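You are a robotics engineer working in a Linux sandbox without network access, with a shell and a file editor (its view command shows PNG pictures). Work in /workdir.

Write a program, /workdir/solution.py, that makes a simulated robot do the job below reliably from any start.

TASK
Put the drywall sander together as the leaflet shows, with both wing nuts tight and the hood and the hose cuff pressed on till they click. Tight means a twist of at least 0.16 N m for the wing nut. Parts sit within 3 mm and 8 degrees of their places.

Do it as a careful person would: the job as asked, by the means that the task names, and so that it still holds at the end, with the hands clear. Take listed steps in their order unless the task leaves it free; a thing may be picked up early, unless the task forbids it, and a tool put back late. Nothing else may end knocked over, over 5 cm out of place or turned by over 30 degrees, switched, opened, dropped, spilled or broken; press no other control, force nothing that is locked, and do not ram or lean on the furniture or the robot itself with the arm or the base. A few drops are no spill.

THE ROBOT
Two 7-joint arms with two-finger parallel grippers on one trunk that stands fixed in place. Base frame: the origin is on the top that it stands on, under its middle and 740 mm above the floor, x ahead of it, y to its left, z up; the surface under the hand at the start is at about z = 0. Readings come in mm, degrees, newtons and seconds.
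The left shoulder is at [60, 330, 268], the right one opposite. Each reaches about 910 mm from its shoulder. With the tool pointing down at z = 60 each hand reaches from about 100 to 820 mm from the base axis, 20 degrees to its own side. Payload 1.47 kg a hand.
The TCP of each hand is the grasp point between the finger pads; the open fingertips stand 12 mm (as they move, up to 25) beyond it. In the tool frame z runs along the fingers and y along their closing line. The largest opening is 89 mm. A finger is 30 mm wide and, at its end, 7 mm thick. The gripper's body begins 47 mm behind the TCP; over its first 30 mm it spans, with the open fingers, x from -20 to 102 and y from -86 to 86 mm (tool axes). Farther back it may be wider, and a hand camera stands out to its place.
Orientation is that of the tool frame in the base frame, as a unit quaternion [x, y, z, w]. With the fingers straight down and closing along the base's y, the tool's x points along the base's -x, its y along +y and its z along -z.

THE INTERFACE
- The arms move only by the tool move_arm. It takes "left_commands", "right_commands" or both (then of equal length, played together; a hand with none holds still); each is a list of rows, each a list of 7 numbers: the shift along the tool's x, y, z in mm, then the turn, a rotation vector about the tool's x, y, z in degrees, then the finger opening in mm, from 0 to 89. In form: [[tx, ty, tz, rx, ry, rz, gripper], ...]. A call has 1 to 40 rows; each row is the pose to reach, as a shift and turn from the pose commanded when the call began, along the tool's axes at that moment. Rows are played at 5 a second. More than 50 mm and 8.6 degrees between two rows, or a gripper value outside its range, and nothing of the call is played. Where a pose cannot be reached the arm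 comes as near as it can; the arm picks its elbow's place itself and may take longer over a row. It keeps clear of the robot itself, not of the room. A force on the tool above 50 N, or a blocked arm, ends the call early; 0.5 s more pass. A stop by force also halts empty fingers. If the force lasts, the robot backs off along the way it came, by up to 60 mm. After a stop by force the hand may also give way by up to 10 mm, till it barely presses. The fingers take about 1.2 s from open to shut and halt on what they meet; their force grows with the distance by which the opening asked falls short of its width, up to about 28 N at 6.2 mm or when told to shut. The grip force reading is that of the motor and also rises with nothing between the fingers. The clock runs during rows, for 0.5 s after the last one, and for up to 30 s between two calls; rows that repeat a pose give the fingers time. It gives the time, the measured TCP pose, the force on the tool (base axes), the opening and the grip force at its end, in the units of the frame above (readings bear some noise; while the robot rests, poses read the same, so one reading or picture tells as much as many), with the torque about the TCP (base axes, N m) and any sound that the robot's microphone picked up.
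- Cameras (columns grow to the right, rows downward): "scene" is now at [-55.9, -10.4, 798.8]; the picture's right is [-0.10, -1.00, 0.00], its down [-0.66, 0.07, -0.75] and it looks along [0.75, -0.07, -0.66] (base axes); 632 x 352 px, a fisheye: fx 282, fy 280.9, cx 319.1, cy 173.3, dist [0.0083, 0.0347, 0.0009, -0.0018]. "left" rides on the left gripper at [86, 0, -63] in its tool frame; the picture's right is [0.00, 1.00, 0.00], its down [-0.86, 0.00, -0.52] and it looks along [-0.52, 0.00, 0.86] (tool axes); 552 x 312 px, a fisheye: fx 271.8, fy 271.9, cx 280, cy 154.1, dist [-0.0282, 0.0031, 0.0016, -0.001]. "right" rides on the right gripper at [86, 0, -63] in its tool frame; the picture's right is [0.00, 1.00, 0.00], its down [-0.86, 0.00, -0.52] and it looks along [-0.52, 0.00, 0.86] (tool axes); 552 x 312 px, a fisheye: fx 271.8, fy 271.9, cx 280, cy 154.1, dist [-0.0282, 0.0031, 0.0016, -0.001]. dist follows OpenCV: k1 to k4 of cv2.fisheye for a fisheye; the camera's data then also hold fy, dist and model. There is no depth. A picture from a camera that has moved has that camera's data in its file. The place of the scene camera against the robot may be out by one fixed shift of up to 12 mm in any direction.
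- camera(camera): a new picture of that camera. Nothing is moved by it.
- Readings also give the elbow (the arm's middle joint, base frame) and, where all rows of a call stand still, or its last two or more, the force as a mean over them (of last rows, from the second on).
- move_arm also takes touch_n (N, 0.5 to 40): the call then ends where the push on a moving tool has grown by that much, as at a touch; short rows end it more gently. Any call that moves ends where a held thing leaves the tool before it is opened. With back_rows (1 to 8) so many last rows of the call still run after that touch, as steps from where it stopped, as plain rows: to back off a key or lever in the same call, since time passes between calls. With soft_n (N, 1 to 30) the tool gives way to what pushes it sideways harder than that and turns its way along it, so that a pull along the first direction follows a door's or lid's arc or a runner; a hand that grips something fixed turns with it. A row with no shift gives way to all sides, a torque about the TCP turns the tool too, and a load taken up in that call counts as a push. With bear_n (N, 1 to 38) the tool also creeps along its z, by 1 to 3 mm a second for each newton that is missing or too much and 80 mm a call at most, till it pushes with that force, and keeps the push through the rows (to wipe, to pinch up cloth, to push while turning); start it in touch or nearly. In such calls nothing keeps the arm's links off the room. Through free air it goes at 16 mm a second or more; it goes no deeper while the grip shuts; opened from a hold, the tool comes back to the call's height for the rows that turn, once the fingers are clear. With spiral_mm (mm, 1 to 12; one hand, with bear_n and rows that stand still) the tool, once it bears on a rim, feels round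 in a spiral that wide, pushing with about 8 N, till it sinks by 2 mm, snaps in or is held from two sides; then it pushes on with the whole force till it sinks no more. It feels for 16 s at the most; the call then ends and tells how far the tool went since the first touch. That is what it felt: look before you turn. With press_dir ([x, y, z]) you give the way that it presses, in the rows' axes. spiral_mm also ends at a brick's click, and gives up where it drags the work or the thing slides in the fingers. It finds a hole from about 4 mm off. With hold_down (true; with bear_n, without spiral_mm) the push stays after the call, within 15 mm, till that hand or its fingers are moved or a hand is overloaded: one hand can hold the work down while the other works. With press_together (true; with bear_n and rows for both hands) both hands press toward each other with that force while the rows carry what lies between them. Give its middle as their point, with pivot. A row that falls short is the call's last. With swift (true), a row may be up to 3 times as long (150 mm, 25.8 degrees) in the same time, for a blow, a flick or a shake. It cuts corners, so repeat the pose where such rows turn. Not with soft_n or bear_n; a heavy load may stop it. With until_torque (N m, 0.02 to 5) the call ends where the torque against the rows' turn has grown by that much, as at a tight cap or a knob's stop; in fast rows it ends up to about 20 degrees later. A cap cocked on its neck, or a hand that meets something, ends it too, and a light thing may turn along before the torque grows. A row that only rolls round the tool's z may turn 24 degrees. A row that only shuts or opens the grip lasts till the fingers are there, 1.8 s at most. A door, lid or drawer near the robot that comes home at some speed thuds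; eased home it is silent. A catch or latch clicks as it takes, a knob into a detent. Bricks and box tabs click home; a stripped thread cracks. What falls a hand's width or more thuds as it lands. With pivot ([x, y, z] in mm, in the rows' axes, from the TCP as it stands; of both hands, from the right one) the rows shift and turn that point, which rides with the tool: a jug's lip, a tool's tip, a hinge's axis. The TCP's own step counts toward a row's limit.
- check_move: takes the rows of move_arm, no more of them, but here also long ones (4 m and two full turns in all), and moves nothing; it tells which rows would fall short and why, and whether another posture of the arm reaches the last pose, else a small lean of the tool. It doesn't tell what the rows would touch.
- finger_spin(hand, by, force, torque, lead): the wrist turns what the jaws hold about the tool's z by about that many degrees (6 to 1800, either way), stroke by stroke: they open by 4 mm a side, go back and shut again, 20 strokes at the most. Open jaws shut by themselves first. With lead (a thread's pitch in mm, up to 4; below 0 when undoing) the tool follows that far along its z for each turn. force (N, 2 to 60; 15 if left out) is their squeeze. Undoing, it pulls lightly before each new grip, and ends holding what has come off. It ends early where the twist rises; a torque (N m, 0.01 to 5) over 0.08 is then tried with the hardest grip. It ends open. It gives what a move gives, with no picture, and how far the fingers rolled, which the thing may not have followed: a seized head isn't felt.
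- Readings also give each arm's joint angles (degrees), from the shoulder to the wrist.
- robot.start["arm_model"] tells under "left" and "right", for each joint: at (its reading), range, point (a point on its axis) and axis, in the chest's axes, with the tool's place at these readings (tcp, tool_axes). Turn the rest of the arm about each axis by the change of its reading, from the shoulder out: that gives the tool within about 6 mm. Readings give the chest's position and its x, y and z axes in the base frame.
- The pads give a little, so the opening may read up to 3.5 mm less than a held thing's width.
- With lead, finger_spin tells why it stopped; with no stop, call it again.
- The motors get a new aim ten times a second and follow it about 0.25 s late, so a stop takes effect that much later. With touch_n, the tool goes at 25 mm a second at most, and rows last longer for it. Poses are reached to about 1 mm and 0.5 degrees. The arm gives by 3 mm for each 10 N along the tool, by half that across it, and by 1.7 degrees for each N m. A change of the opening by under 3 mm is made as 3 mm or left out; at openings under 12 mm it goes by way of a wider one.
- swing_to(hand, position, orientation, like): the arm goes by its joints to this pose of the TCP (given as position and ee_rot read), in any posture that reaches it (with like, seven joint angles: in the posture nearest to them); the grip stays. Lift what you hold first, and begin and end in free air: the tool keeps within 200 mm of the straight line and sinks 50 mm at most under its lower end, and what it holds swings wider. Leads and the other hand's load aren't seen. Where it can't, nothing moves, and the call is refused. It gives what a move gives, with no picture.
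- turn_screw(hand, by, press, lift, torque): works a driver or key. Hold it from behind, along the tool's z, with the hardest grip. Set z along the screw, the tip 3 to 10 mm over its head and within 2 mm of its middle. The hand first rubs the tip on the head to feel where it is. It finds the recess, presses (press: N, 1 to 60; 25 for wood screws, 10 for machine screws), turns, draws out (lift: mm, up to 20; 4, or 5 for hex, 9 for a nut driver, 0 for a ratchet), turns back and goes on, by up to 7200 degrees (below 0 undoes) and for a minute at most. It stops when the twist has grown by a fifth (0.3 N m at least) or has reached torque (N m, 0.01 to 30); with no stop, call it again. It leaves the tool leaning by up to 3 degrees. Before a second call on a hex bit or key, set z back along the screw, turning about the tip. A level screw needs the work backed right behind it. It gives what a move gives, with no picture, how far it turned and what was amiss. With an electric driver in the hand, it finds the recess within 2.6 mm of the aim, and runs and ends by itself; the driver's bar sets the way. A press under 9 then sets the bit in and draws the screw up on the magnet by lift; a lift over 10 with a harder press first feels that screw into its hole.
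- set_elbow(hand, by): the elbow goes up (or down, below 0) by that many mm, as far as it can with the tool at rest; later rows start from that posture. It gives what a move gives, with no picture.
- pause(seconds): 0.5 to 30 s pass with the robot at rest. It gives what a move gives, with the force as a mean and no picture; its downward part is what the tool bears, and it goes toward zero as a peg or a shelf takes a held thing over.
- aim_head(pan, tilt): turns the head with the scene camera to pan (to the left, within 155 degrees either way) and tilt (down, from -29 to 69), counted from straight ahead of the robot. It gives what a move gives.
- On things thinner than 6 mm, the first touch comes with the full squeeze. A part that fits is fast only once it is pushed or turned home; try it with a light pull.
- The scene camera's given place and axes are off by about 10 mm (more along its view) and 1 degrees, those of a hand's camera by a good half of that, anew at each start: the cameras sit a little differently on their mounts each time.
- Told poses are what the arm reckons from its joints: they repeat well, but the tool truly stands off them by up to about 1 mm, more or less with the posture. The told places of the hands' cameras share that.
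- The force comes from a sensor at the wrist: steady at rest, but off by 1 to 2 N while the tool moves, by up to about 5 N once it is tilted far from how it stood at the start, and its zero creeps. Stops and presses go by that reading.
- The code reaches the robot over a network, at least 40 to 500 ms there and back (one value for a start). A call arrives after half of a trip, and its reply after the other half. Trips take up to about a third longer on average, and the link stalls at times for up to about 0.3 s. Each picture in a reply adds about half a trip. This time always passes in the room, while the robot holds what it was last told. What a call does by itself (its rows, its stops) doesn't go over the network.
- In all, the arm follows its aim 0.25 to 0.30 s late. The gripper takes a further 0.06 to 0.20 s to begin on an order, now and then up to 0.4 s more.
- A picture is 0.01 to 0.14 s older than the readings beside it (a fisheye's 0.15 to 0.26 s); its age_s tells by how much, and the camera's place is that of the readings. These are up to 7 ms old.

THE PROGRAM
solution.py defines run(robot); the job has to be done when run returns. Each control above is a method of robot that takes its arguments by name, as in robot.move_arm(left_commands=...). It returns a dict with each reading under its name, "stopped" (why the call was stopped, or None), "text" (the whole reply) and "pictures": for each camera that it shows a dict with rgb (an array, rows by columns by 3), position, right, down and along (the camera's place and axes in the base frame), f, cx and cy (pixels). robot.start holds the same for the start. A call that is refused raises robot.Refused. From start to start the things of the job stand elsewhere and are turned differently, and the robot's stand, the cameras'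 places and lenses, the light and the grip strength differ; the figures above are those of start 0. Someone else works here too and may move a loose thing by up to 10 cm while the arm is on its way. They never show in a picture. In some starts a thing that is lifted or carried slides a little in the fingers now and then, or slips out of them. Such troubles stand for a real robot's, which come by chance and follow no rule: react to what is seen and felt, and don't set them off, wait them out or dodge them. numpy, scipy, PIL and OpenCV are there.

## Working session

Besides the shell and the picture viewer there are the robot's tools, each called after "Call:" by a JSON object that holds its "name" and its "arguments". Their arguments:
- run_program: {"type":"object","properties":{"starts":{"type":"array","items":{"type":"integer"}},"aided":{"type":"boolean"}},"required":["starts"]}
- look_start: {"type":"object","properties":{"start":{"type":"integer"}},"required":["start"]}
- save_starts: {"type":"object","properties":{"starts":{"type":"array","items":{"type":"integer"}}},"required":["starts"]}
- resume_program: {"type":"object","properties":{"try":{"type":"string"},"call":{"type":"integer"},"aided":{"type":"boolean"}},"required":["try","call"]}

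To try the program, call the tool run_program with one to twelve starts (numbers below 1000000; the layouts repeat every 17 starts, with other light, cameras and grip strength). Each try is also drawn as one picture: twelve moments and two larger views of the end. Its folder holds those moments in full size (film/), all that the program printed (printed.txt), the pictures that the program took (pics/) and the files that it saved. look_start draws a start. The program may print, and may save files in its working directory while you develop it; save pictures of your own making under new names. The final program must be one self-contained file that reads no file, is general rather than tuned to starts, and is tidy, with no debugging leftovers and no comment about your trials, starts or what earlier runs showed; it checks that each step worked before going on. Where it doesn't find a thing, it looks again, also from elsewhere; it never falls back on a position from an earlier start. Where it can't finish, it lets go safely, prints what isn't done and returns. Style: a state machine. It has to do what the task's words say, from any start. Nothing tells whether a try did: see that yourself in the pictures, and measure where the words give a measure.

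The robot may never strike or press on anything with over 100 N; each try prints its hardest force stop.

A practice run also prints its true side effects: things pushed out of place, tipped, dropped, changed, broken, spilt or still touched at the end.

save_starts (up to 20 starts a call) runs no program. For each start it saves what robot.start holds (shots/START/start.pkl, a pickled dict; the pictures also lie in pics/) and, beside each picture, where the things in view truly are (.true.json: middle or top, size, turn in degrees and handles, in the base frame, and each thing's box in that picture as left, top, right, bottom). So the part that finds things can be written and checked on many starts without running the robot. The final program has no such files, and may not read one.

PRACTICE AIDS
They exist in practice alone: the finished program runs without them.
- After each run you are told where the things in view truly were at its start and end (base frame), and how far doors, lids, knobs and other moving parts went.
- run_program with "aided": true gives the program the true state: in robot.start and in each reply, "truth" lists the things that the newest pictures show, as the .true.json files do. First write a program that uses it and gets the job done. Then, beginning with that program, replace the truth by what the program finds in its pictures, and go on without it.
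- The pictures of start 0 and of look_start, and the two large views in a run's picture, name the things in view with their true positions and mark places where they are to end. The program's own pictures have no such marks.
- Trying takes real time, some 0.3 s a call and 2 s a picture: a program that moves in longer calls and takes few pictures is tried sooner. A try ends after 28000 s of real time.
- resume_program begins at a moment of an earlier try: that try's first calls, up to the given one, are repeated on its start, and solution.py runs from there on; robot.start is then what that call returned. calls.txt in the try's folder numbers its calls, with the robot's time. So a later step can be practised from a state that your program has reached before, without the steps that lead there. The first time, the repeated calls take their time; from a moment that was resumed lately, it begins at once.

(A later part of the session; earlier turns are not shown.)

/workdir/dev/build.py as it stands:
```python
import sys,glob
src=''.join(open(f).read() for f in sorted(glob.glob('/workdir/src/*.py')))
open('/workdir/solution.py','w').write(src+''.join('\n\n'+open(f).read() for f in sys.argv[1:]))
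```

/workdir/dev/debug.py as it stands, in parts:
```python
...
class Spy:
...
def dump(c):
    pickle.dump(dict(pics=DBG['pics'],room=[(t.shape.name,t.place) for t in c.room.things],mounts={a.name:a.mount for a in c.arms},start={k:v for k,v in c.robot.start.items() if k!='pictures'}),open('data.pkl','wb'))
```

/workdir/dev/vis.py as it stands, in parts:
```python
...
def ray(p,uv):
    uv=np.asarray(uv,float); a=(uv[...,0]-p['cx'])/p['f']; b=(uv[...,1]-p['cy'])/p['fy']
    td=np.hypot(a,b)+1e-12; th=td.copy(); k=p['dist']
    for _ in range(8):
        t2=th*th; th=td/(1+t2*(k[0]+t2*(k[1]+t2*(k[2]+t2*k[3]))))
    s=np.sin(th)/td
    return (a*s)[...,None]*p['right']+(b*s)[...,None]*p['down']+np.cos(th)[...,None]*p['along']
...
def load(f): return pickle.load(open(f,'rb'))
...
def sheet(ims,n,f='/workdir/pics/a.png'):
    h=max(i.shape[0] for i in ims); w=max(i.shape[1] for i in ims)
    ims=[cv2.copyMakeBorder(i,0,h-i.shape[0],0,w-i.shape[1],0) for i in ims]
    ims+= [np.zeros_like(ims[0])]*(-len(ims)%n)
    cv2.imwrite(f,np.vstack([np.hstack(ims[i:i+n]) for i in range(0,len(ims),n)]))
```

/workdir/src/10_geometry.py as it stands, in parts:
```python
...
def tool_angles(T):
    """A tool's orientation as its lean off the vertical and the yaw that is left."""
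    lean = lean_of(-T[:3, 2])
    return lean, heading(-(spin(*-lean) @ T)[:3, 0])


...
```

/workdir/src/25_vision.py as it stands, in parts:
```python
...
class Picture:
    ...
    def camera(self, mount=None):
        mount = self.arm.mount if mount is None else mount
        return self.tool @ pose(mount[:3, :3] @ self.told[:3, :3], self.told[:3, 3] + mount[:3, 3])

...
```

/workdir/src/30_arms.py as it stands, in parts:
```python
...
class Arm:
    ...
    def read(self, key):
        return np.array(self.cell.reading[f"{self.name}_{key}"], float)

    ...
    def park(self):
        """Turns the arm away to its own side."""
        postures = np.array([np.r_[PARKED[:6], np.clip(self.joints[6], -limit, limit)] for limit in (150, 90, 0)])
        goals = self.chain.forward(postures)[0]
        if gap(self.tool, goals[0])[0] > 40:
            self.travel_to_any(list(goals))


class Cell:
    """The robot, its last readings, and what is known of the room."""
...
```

View /workdir/runs/037_start1/film.png

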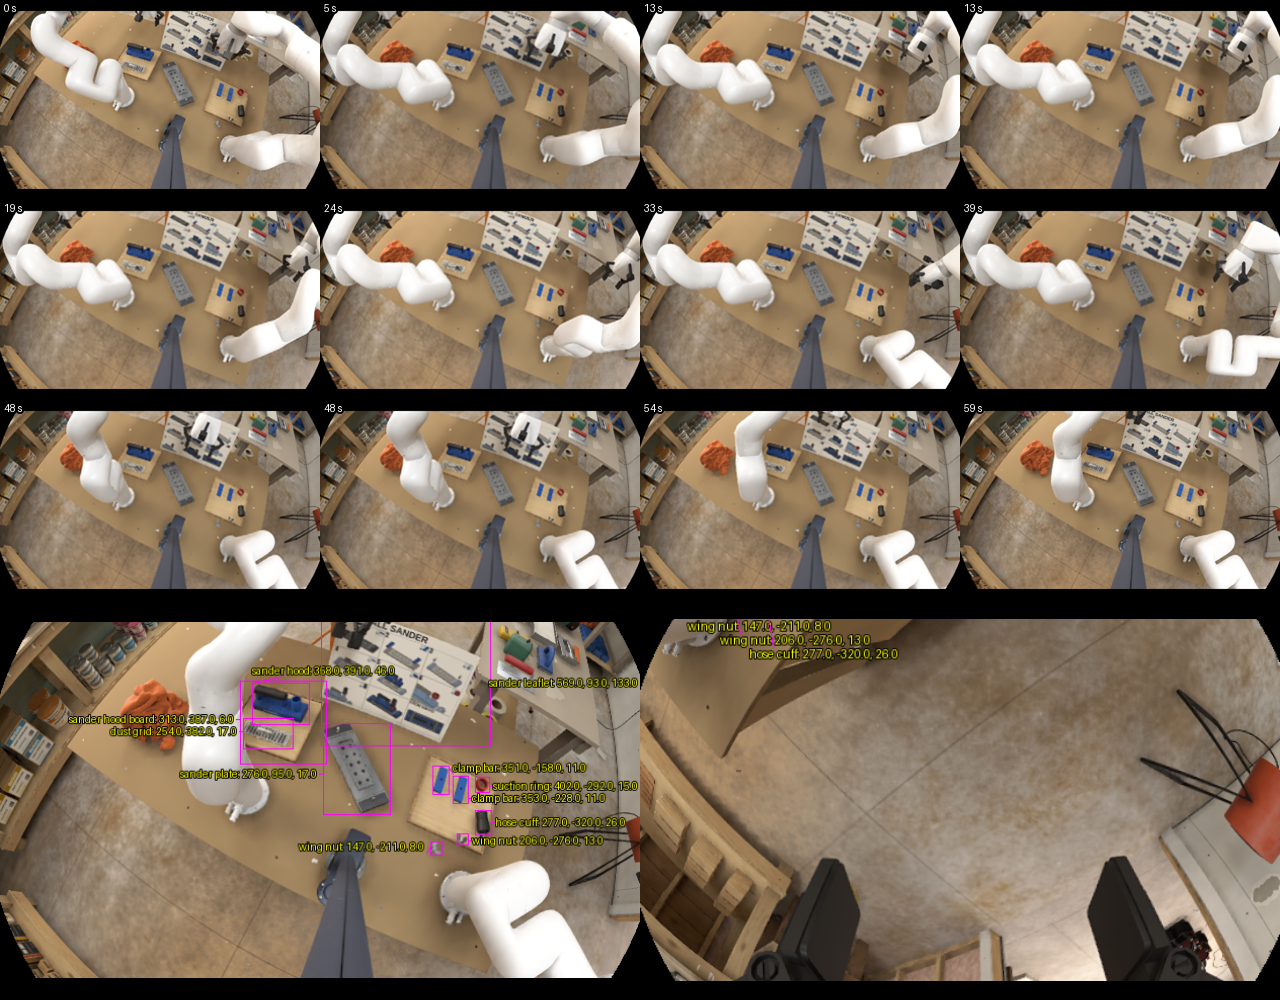

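```bash
cd /workdir; export OMP_NUM_THREADS=1; cat > /tmp/a.py <<'E'
import pickle,numpy as np,sys,json
sys.path.insert(0,'/workdir'); import solution as S
np.set_printoptions(precision=1,suppress=True,linewidth=200)
for k in (1,2,3,4,6,7,8):
    d=pickle.load(open(f'runs/037_start{k}/data.pkl','rb'))
    print(k,open(f'runs/037_start{k}/printed.txt').read().splitlines()[0][:150])
    for p in d['pics'][-2:]:
        print('  ',p['arm'],p['tool'][:3,3],S.tool_angles(p['tool']))
    for t in d['start']['truth']:
        if 'leaf' in t['name']: print('  ',t)
E
python3 /tmp/a.py; python3 - <<'E'
import cv2
a=cv2.imread('/workdir/runs/037_start1/film/10_54s.png');b=cv2.imread('/workdir/runs/037_start1/film/11_59s.png');print(a.shape)
import numpy as np
cv2.imwrite('/workdir/pics/a.png',np.hstack([a,b]))
E
```

```text
1    STOP 58.8 stopped in row 19 (left hand): the arm was blocked; the commanded pose is now the measured one
   left [301.4  49.5 300.6] (array([-0.1, 31.1,  0. ]), np.float64(0.23798835778093477))
   left [441.2 139.8 302.1] (array([-0.1, 31. ,  0. ]), np.float64(0.23774148259990982))
   {'name': 'sander leaflet', 'centre': [569.0, 93.0, 133.0], 'size': [420.0, 193.0, 265.0], 'yaw': -87.0, 'tilt': 0, 'foot_top_z': [0.0, 265.0]}
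2    check: (row 40: the arm would meet the robot's body; short by 1.0 mm and 56.0 degrees; another posture of the arm reaches the last pose)
   left [301.3  49.5 301.6] (array([ 0.2, 31.2, -0. ]), np.float64(0.11899430720397045))
   left [441.3 140.8 301.4] (array([ 0.1, 31.2, -0. ]), np.float64(0.1189943072039705))
   {'name': 'sander leaflet', 'centre': [582.0, 30.0, 133.0], 'size': [420.0, 193.0, 265.0], 'yaw': -89.0, 'tilt': 0, 'foot_top_z': [0.0, 265.0]}
3    STOP 89.1 stopped in row 17 (left hand): the arm was blocked (hand on something outside); the commanded pose is now the measured one
   left [302.2  49.9 302.3] (array([-0.3, 31. ,  0. ]), np.float64(0.11887086921455706))
   left [442.1 141.  301.6] (array([ 0.1, 31.2, -0. ]), np.float64(0.1189943072039705))
   {'name': 'sander leaflet', 'centre': [515.0, 114.0, 133.0], 'size': [420.0, 193.0, 265.0], 'yaw': -85.0, 'tilt': 0, 'foot_top_z': [0.0, 265.0]}
4    STOP 71.2 stopped in row 6 (left hand): the arm was blocked (hand on something outside); the commanded pose is now the measured one
   left [300.1  49.2 300.9] (array([ 0.3, 31.1, -0. ]), np.float64(0.11899430720397045))
   left [441.5 140.1 300.8] (array([ 0.1, 31.1, -0. ]), np.float64(-4.042330253407585e-18))
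   {'name': 'sander leaflet', 'centre': [571.0, 105.0, 133.0], 'size': [420.0, 193.0, 265.0], 'yaw': -92.0, 'tilt': 0, 'foot_top_z': [0.0, 265.0]}
6    blocked: no clear way for the right arm [  22.3   14.8   -2.9   86.    11.3  108.6 -159.8] [ 441.2 -420.   301.6] [ 0. 31. -0.] -0.0
   right [ 298.1 -255.5  300.5] (array([-11. ,  28.9,   0. ]), np.float64(20.312025581014975))
   left [301.5  49.  302.3] (array([ 0.1, 31.3, -0. ]), np.float64(-1.4161394524513e-17))
   {'name': 'sander leaflet', 'centre': [566.0, 7.0, 133.0], 'size': [420.0, 193.0, 265.0], 'yaw': -91.0, 'tilt': 0, 'foot_top_z': [0.0, 265.0]}
7    STOP 66.0 stopped in row 4 (left hand): the arm was blocked (hand on something outside); the commanded pose is now the measured one
   right [ 301.3 -270.   301.1] (array([ 0.2, 30.9, -0. ]), np.float64(0.1188708692145571))
   left [300.9  49.6 301.2] (array([ 0.1, 31.2, -0. ]), np.float64(0.23798835778093477))
   {'name': 'sander leaflet', 'centre': [515.0, -96.0, 133.0], 'size': [420.0, 193.0, 265.0], 'yaw': -89.0, 'tilt': 0, 'foot_top_z': [0.0, 265.0]}
8    blocked: no clear way for the right arm [  63.5   57.1 -116.8  117.7   19.6  107.4  110.3] [ 301.2 -270.   301.6] [ 0. 31. -0.] -0.0
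   left [300.8  49.6 301.4] (array([ 0.1, 30.7, -0. ]), np.float64(0.11887086921455706))
   left [441.7 140.3 301.5] (array([ 0. , 31.2, -0. ]), np.float64(-0.11899430720397047))
   {'name': 'sander leaflet', 'centre': [515.0, 48.0, 133.0], 'size': [420.0, 193.0, 265.0], 'yaw': -91.0, 'tilt': 0, 'foot_top_z': [0.0, 265.0]}
(400, 640, 3)
```

View /workdir/pics/a.png

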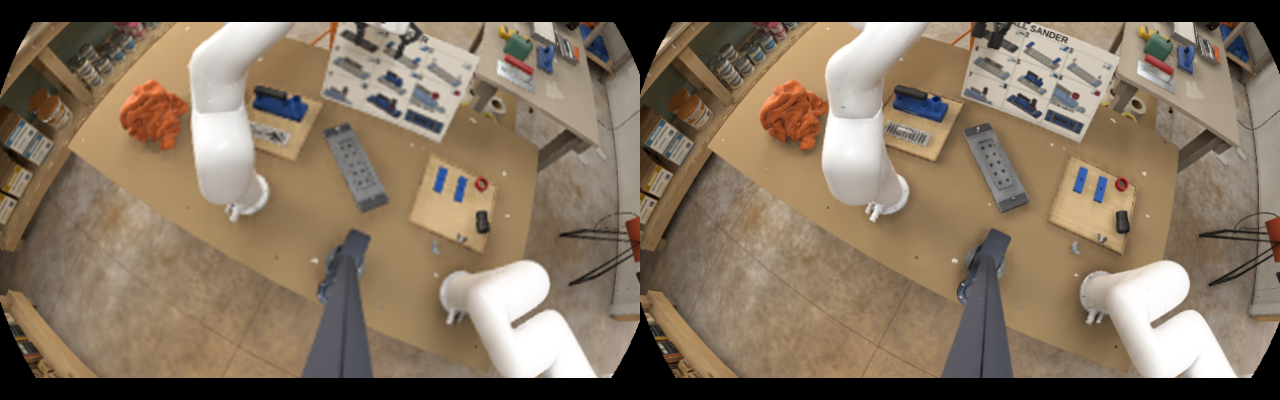

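```bash
cd /workdir; python3 - <<'E'
import cv2,glob,numpy as np
ims=[]
for k in (7,4,6,3):
    f=sorted(glob.glob(f'/workdir/runs/037_start{k}/film/*'))[-1]; ims.append(cv2.imread(f))
cv2.imwrite('/workdir/pics/a.png',np.vstack([np.hstack(ims[:2]),np.hstack(ims[2:])]))
E
for k in 2 3 4 6 7 8; do echo == $k; grep -v '^ *File\|^    \|Traceback' runs/037_start$k/printed.txt | cut -c1-220; tail -3 runs/037_start$k/calls.txt; done; ls runs/037_start7/pics
```

```text
== 2
   check: (row 40: the arm would meet the robot's body; short by 1.0 mm and 56.0 degrees; another posture of the arm reaches the last pose)
   STOP 76.2 stopped in row 19 (left hand): the arm was blocked (hand on something outside); the commanded pose is now the measured one
swings 10
<run_path>.Setback: the left arm did not arrive: stopped in row 19 (left hand): the arm was blocked (hand on something outside); the commanded pose is now the measured one
45 71.2 s camera
46 71.7 s check_move
47 76.2 s move_arm
== 3
   STOP 89.1 stopped in row 17 (left hand): the arm was blocked (hand on something outside); the commanded pose is now the measured one
swings 10
<run_path>.Setback: the left arm did not arrive: stopped in row 17 (left hand): the arm was blocked (hand on something outside); the commanded pose is now the measured one
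49 84.8 s swing_to
50 85.0 s check_move
51 89.1 s move_arm
== 4
   STOP 71.2 stopped in row 6 (left hand): the arm was blocked (hand on something outside); the commanded pose is now the measured one
swings 9
<run_path>.Setback: the left arm did not arrive: stopped in row 6 (left hand): the arm was blocked (hand on something outside); the commanded pose is now the measured one
47 69.3 s swing_to
48 69.4 s check_move
49 71.2 s move_arm
== 6
   blocked: no clear way for the right arm [  22.3   14.8   -2.9   86.    11.3  108.6 -159.8] [ 441.2 -420.   301.6] [ 0. 31. -0.] -0.0
   blocked: no clear way for the right arm [-10.8 -13.6 -10.9 118.5 -13.3 103.9 159.8] [ 301.2 -270.   301.6] [ 0. 31. -0.] -0.0
   STOP 62.9 stopped in row 6 (left hand): the arm was blocked (hand on something outside); the commanded pose is now the measured one
swings 7
<run_path>.Setback: the left arm did not arrive: stopped in row 6 (left hand): the arm was blocked (hand on something outside); the commanded pose is now the measured one
39 61.0 s swing_to
40 61.1 s check_move
41 62.9 s move_arm
== 7
   STOP 66.0 stopped in row 4 (left hand): the arm was blocked (hand on something outside); the commanded pose is now the measured one
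swings 2
<run_path>.Setback: the left arm did not arrive: stopped in row 4 (left hand): the arm was blocked (hand on something outside); the commanded pose is now the measured one
29 64.0 s camera
30 64.5 s check_move
31 66.0 s move_arm
== 8
   blocked: no clear way for the right arm [  63.5   57.1 -116.8  117.7   19.6  107.4  110.3] [ 301.2 -270.   301.6] [ 0. 31. -0.] -0.0
   blocked: no clear way for the right arm [  63.5   57.1 -116.8  117.7   19.6  107.4  110.3] [ 298.8 -255.9  301.6] [-10.6  29.1   0. ] 19.999999999999993
   blocked: no clear way for the right arm [  63.5   57.1 -116.8  117.7   19.6  107.4  110.3] [ 298.8 -284.1  301.6] [10.6 29.1 -0. ] -19.999999999999993
   blocked: no clear way for the right arm [  63.5   57.1 -116.8  117.7   19.6  107.4  110.3] [ 289.2 -240.8  301.6] [-21.9  21.9   0. ] 45.00000000000001
   blocked: no clear way for the right arm [  63.5   57.1 -116.8  117.7   19.6  107.4  110.3] [ 289.2 -299.2  301.6] [21.9 21.9 -0. ] -45.00000000000001
   STOP 58.4 stopped in row 22 (left hand): the arm was blocked (hand on something outside); the commanded pose is now the measured one
swings 2
<run_path>.Setback: the left arm did not arrive: stopped in row 22 (left hand): the arm was blocked (hand on something outside); the commanded pose is now the measured one
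28 46.4 s check_move
29 52.9 s move_arm
30 58.4 s move_arm
000_left.json
000_left.png
000_right.json
000_right.png
000_scene.json
000_scene.png
009_right.json
009_right.png
012_right.json
012_right.png
017_right.json
017_right.png
026_right.json
026_right.png
032_right.json
032_right.png
038_left.json
038_left.png
```

View /workdir/pics/a.png

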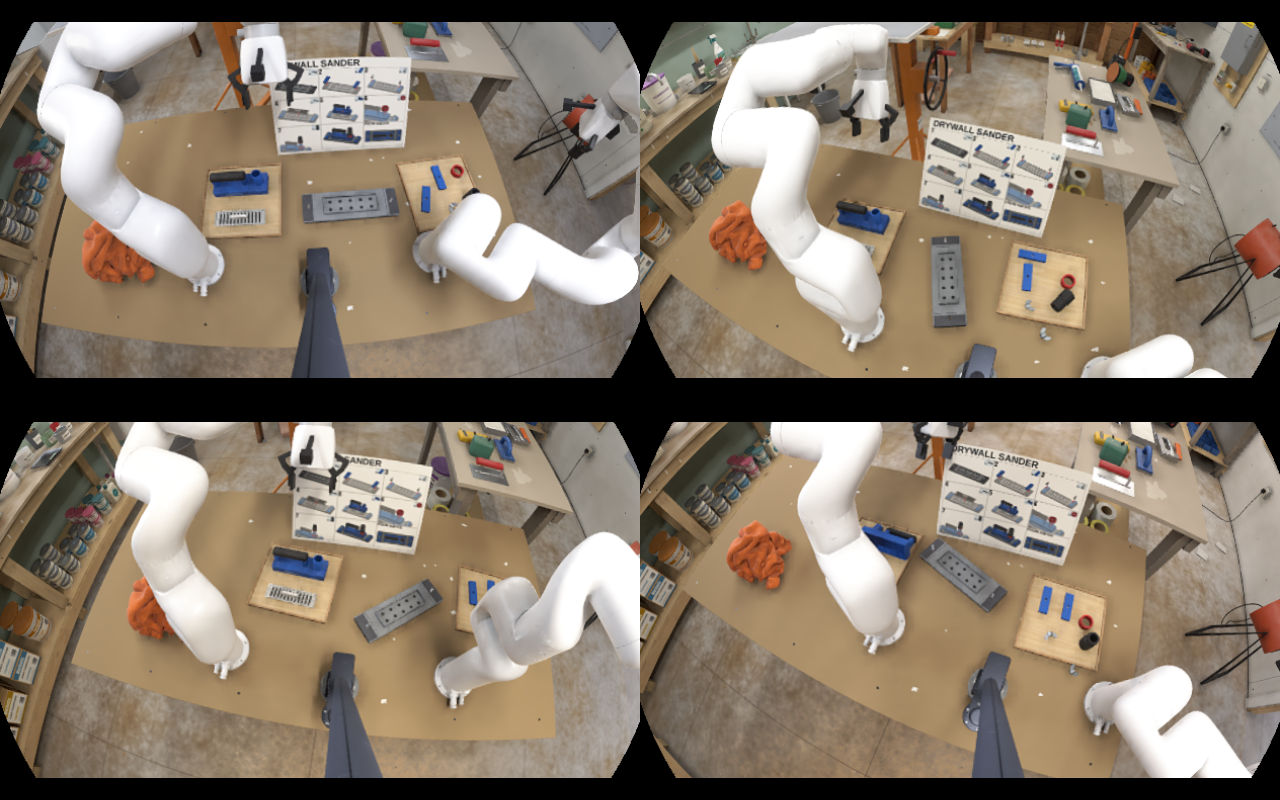

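```bash
cd /workdir; cat > dev/y2.py <<'E'
def run(robot):
    c=Cell(Spy(robot)); out=[]
    for a in c.arms: a.park()
    for pan,tilt in ((0,15),(45,15),(-45,15),(100,25),(-100,25)):
        robot.aim_head(pan=pan,tilt=tilt); p=robot.camera(camera='scene')['pictures']['scene']; out.append(p)
    pickle.dump(out,open('head.pkl','wb'))
E
python3 dev/build.py dev/debug.py dev/y2.py
```

```text
(no output)
```

Call:
{"name": "run_program", "arguments": {"starts": [4,7,0]}}

```text
start 4: the program ran to its end; ended at 20 s after 14 calls; force stops 0; side effects: none; picture: runs/038_start4/film.png
truly, at the start (base frame, mm): sander plate middle [253.0, 145.0, 17.0], turned -160.0 degrees; clamp bar middle [315.0, -75.0, 11.0], turned -85.0 degrees; dust grid middle [259.0, 465.0, 17.0], turned -87.0 degrees; clamp bar middle [389.0, -80.0, 11.0], turned -180.0 degrees; suction ring middle [325.0, -197.0, 15.0], turned -132.0 degrees; wing nut middle [156.0, -150.0, 8.0], turned -52.0 degrees; sander hood middle [363.0, 471.0, 46.0], turned -87.0 degrees; wing nut middle [228.0, -94.0, 13.0], turned 27.0 degrees; hose cuff middle [257.0, -183.0, 26.0], turned 42.0 degrees; sander leaflet middle [571.0, 105.0, 133.0], turned -92.0 degrees; sander parts board middle [310.0, -135.0, 6.0], turned -90.0 degrees; sander hood board middle [319.0, 468.0, 6.0], turned -87.0 degrees; finishing trowel middle [820.0, -200.0, 174.0], turned -90.0 degrees
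truly, at the end (base frame, mm): sander plate middle [253.0, 145.0, 17.0], turned -160.0 degrees; clamp bar middle [315.0, -75.0, 11.0], turned -85.0 degrees; dust grid middle [259.0, 465.0, 17.0], turned -87.0 degrees; clamp bar middle [389.0, -80.0, 11.0], turned -180.0 degrees; suction ring middle [325.0, -197.0, 15.0], turned -132.0 degrees; wing nut middle [156.0, -150.0, 8.0], turned -52.0 degrees; sander hood middle [363.0, 471.0, 46.0], turned -87.0 degrees; wing nut middle [228.0, -94.0, 13.0], turned 27.0 degrees; hose cuff middle [257.0, -183.0, 26.0], turned 42.0 degrees; orange crew t-shirt middle [142.0, 893.0, 44.0], its own corners (two of the hem, then the upper outer ends) [[48.0, 885.0, 3.0], [153.0, 912.0, 2.0], [62.0, 764.0, 12.0], [74.0, 952.0, 1.0]], the middle of its top edge [252.0, 861.0, 4.0], 12% lying open; sander hood board middle [319.0, 468.0, 6.0], turned -87.0 degrees

start 7: the program ran to its end; ended at 21 s after 14 calls; force stops 0; side effects: none; picture: runs/038_start7/film.png
truly, at the start (base frame, mm): sander plate middle [222.0, -103.0, 17.0], turned -89.0 degrees; clamp bar middle [226.0, -338.0, 11.0], turned -104.0 degrees; dust grid middle [200.0, 225.0, 17.0], turned -90.0 degrees; clamp bar middle [298.0, -399.0, 11.0], turned -83.0 degrees; suction ring middle [317.0, -472.0, 15.0], turned -83.0 degrees; wing nut middle [130.0, -469.0, 9.0], turned -174.0 degrees; sander hood middle [305.0, 225.0, 46.0], turned -90.0 degrees; wing nut middle [194.0, -422.0, 14.0], turned -140.0 degrees; hose cuff middle [212.0, -485.0, 36.0], turned -83.0 degrees; sander leaflet middle [515.0, -96.0, 133.0], turned -89.0 degrees
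truly, at the end (base frame, mm): sander plate middle [222.0, -103.0, 17.0], turned -89.0 degrees; clamp bar middle [226.0, -338.0, 11.0], turned -104.0 degrees; dust grid middle [200.0, 225.0, 17.0], turned -90.0 degrees; clamp bar middle [298.0, -399.0, 11.0], turned -83.0 degrees; suction ring middle [317.0, -472.0, 15.0], turned -83.0 degrees; wing nut middle [130.0, -469.0, 9.0], turned -174.0 degrees; sander hood middle [305.0, 225.0, 46.0], turned -90.0 degrees; wing nut middle [194.0, -422.0, 14.0], turned -140.0 degrees; hose cuff middle [212.0, -485.0, 36.0], turned -83.0 degrees; sander parts board middle [254.0, -404.0, 6.0], turned -83.0 degrees

start 0: the program ran to its end; ended at 20 s after 14 calls; force stops 0; side effects: none; picture: runs/038_start0/film.png
truly, at the start (base frame, mm): sander plate middle [397.0, 150.0, 17.0], turned -70.0 degrees; clamp bar middle [405.0, -115.0, 11.0], turned -90.0 degrees; dust grid middle [301.0, 474.0, 17.0], turned -92.0 degrees; clamp bar middle [414.0, -167.0, 11.0], turned 72.0 degrees; suction ring middle [424.0, -230.0, 15.0], turned 178.0 degrees; wing nut middle [214.0, -248.0, 8.0], turned 53.0 degrees; sander hood middle [406.0, 471.0, 46.0], turned -92.0 degrees; wing nut middle [269.0, -168.0, 13.0], turned 95.0 degrees; hose cuff middle [281.0, -261.0, 26.0], turned 77.0 degrees; sander hood board middle [361.0, 472.0, 6.0], turned -92.0 degrees; sander parts board middle [360.0, -185.0, 6.0], turned -90.0 degrees; sander leaflet middle [608.0, 202.0, 133.0], turned -88.0 degrees
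truly, at the end (base frame, mm): sander plate middle [397.0, 150.0, 17.0], turned -70.0 degrees; clamp bar middle [405.0, -115.0, 11.0], turned -90.0 degrees; dust grid middle [301.0, 474.0, 17.0], turned -92.0 degrees; clamp bar middle [414.0, -167.0, 11.0], turned 72.0 degrees; suction ring middle [424.0, -230.0, 15.0], turned 178.0 degrees; wing nut middle [214.0, -248.0, 8.0], turned 53.0 degrees; sander hood middle [406.0, 471.0, 46.0], turned -92.0 degrees; wing nut middle [269.0, -168.0, 13.0], turned 95.0 degrees; hose cuff middle [281.0, -261.0, 26.0], turned 77.0 degrees; orange crew t-shirt middle [192.0, 843.0, 44.0], its own corners (two of the hem, then the upper outer ends) [[98.0, 835.0, 3.0], [202.0, 862.0, 2.0], [111.0, 714.0, 12.0], [123.0, 902.0, 1.0]], the middle of its top edge [302.0, 811.0, 4.0], 12% lying open; sander hood board middle [361.0, 472.0, 6.0], turned -92.0 degrees
```

```bash
cd /workdir; python3 - <<'E'
import sys; sys.path.insert(0,'dev')
from vis import *
ims=[]
H=[load(f'runs/038_start{k}/head.pkl') for k in (4,7,0)]
for i in range(4):
    for h in H: ims.append(h[i]['rgb'][...,::-1].copy())
sheet(ims,3)
print(H[0][0]['position'])
E
```

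```text
[-4.040e+01  1.000e-01  8.506e+02]
```

View /workdir/pics/a.png

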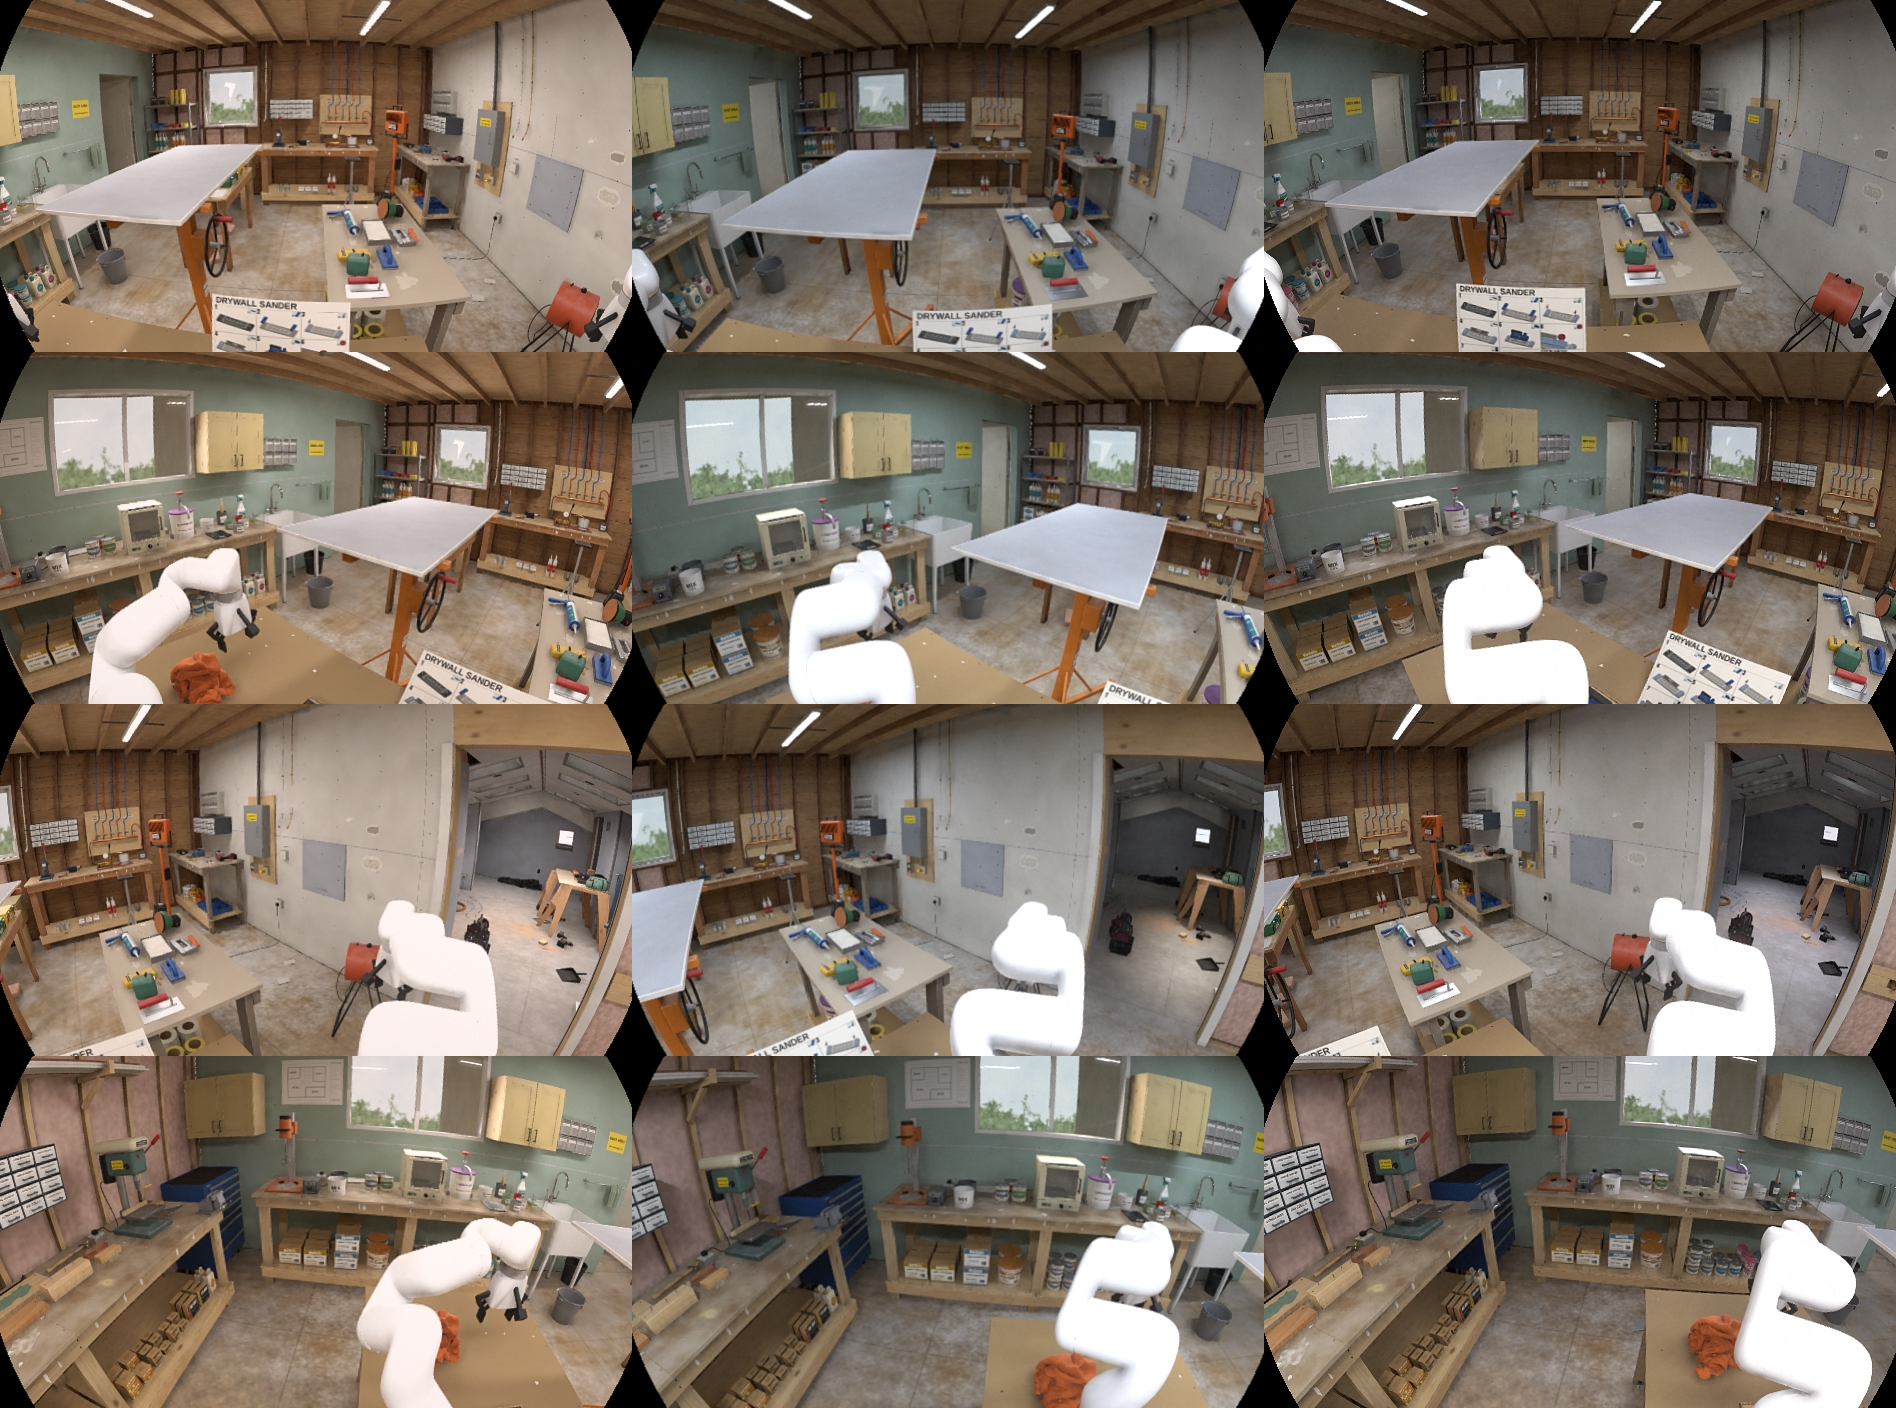

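```bash
cd /workdir; python3 - <<'E'
import sys; sys.path.insert(0,'dev')
from vis import *
np.set_printoptions(precision=0,suppress=True,linewidth=200)
H={k:load(f'runs/038_start{k}/head.pkl') for k in (4,7,0)}
C={4:[(37,209),(185,220),(263,145),(172,145)],7:[(722-632,227),(914-632,236),(936-632,150),(846-632,150)],0:[(1325-1264,204),(1476-1264,213),(1540-1264,141),(1449-1264,141)]}
for k in H:
    p=H[k][0]; r=ray(p,C[k]); print(k,p['position'])
    for z in (550,580,600,620,650):
        P=p['position']+r*((z-p['position'][2])/r[:,2:]); print(z,P[:,:2].tolist().__repr__()[:0],P[0],P[1],'w',round(np.linalg.norm(P[0]-P[1])),'len',round(np.linalg.norm(P[2]-P[1])))
E
python3 - <<'E'
import pickle
for k in range(17):
    s=pickle.load(open(f'/workdir/shots/{k}/start.pkl','rb'))
    print(k,s['left_position'],s['right_position'],s['head pan, tilt'],[round(x) for x in s['left_joint angles']],[round(x) for x in s['right_joint angles']])
E
```

```text
4 [-40.   0. 851.]
550  [587. 994. 550.] [593. 357. 550.] w 637 len 1205
580  [524. 895. 580.] [529. 322. 580.] w 573 len 1085
600  [483. 829. 600.] [487. 298. 600.] w 531 len 1004
620  [441. 763. 620.] [445. 274. 620.] w 489 len 924
650  [378. 664. 650.] [382. 239. 650.] w 425 len 804
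7 [-40.   0. 851.]
550  [507. 631. 550.] [528.  85. 550.] w 546 len 1090
580  [452. 568. 580.] [471.  76. 580.] w 492 len 981
600  [416. 526. 600.] [433.  71. 600.] w 455 len 909
620  [379. 484. 620.] [395.  65. 620.] w 419 len 836
650  [325. 421. 650.] [339.  57. 650.] w 365 len 728
0 [-40.   0. 851.]
550  [650. 926. 550.] [649. 299. 550.] w 627 len 1338
580  [581. 834. 580.] [580. 269. 580.] w 565 len 1204
600  [535. 772. 600.] [534. 249. 600.] w 523 len 1115
620  [489. 711. 620.] [488. 229. 620.] w 481 len 1026
650  [421. 618. 650.] [420. 200. 650.] w 419 len 893
0 [419.5, 400.6, 305.5] [390.1, -40.5, 291.6] [-5.7, 41.2] [-50, -26, 32, 125, 14, 78, 156] [37, -8, 4, 115, 1, 73, -139]
1 [430.5, 353.3, 244.5] [387.1, -59.2, 267.8] [25.5, 68.8] [68, -42, -57, 132, -35, 78, -152] [35, -10, 4, 121, 1, 69, -141]
2 [404.6, 225.9, 260.4] [457.6, -63.9, 261.6] [-7.3, 44.9] [81, -40, -51, 132, -31, 78, -135] [0, 1, 34, 111, 0, 69, -146]
3 [383.6, 426.9, 291.5] [387.3, 58.6, 326.5] [21.0, 65.5] [-57, -34, 32, 132, 17, 78, 146] [46, 6, 4, 94, 0, 80, -130]
4 [377.9, 358.2, 331.0] [462.8, -2.3, 285.7] [15.7, 49.6] [56, -46, -40, 127, -28, 92, -155] [27, 8, 13, 98, -2, 74, -139]
5 [444.4, 426.0, 245.0] [527.5, -9.0, 262.3] [-3.9, 68.8] [-70, -24, 50, 129, 19, 68, 150] [13, 20, 26, 88, -9, 74, -140]
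6 [389.1, -41.9, 314.0] [68.4, -730.3, 310.5] [7.3, 63.6] [44, 3, 5, 99, 0, 78, -131] [-88, -15, -1, 119, 0, 76, 91]
7 [461.7, -24.9, 336.7] [90.2, -729.2, 282.1] [-3.2, 65.5] [26, 12, 18, 85, -4, 84, -136] [-84, -15, -1, 124, 0, 71, 95]
8 [380.2, 263.9, 319.4] [439.6, -144.7, 248.2] [7.4, 68.8] [34, -32, -17, 130, -9, 81, -159] [84, -17, -52, 124, -14, 67, -142]
9 [443.7, 299.9, 313.0] [390.1, -35.3, 313.1] [30.7, 50.9] [101, -65, -55, 116, -51, 106, -129] [37, -7, 5, 111, 1, 76, -139]
10 [393.2, 401.6, 304.1] [389.9, 35.9, 337.3] [46.3, 68.8] [-55, -34, 33, 129, 18, 80, 150] [43, 3, 5, 96, 0, 82, -132]
11 [432.0, 473.9, 293.3] [462.5, -20.3, 309.5] [16.0, 59.3] [-28, -16, 6, 122, 2, 73, 158] [28, 6, 10, 97, -1, 78, -142]
12 [438.1, 149.3, 259.1] [437.7, -151.3, 250.1] [21.1, 68.8] [69, -14, -40, 123, -10, 68, -146] [81, -18, -50, 124, -15, 68, -142]
13 [454.0, 475.4, 293.9] [389.7, 44.1, 303.1] [25.3, 68.8] [-79, -20, 51, 118, 16, 75, 146] [44, 4, 5, 100, 0, 76, -131]
14 [476.6, 442.8, 321.9] [510.8, -42.0, 269.5] [-0.7, 68.8] [-86, -21, 60, 111, 18, 81, 149] [6, 13, 29, 96, -6, 73, -143]
15 [435.3, 429.3, 293.4] [389.6, -35.6, 281.4] [32.7, 58.6] [-66, -25, 42, 123, 17, 76, 150] [38, -7, 4, 116, 0, 71, -139]
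16 [456.3, 407.1, 269.2] [462.4, 19.5, 279.4] [-0.5, 68.8] [-58, -20, 42, 124, 14, 71, 157] [33, 11, 8, 95, -2, 74, -138]
```

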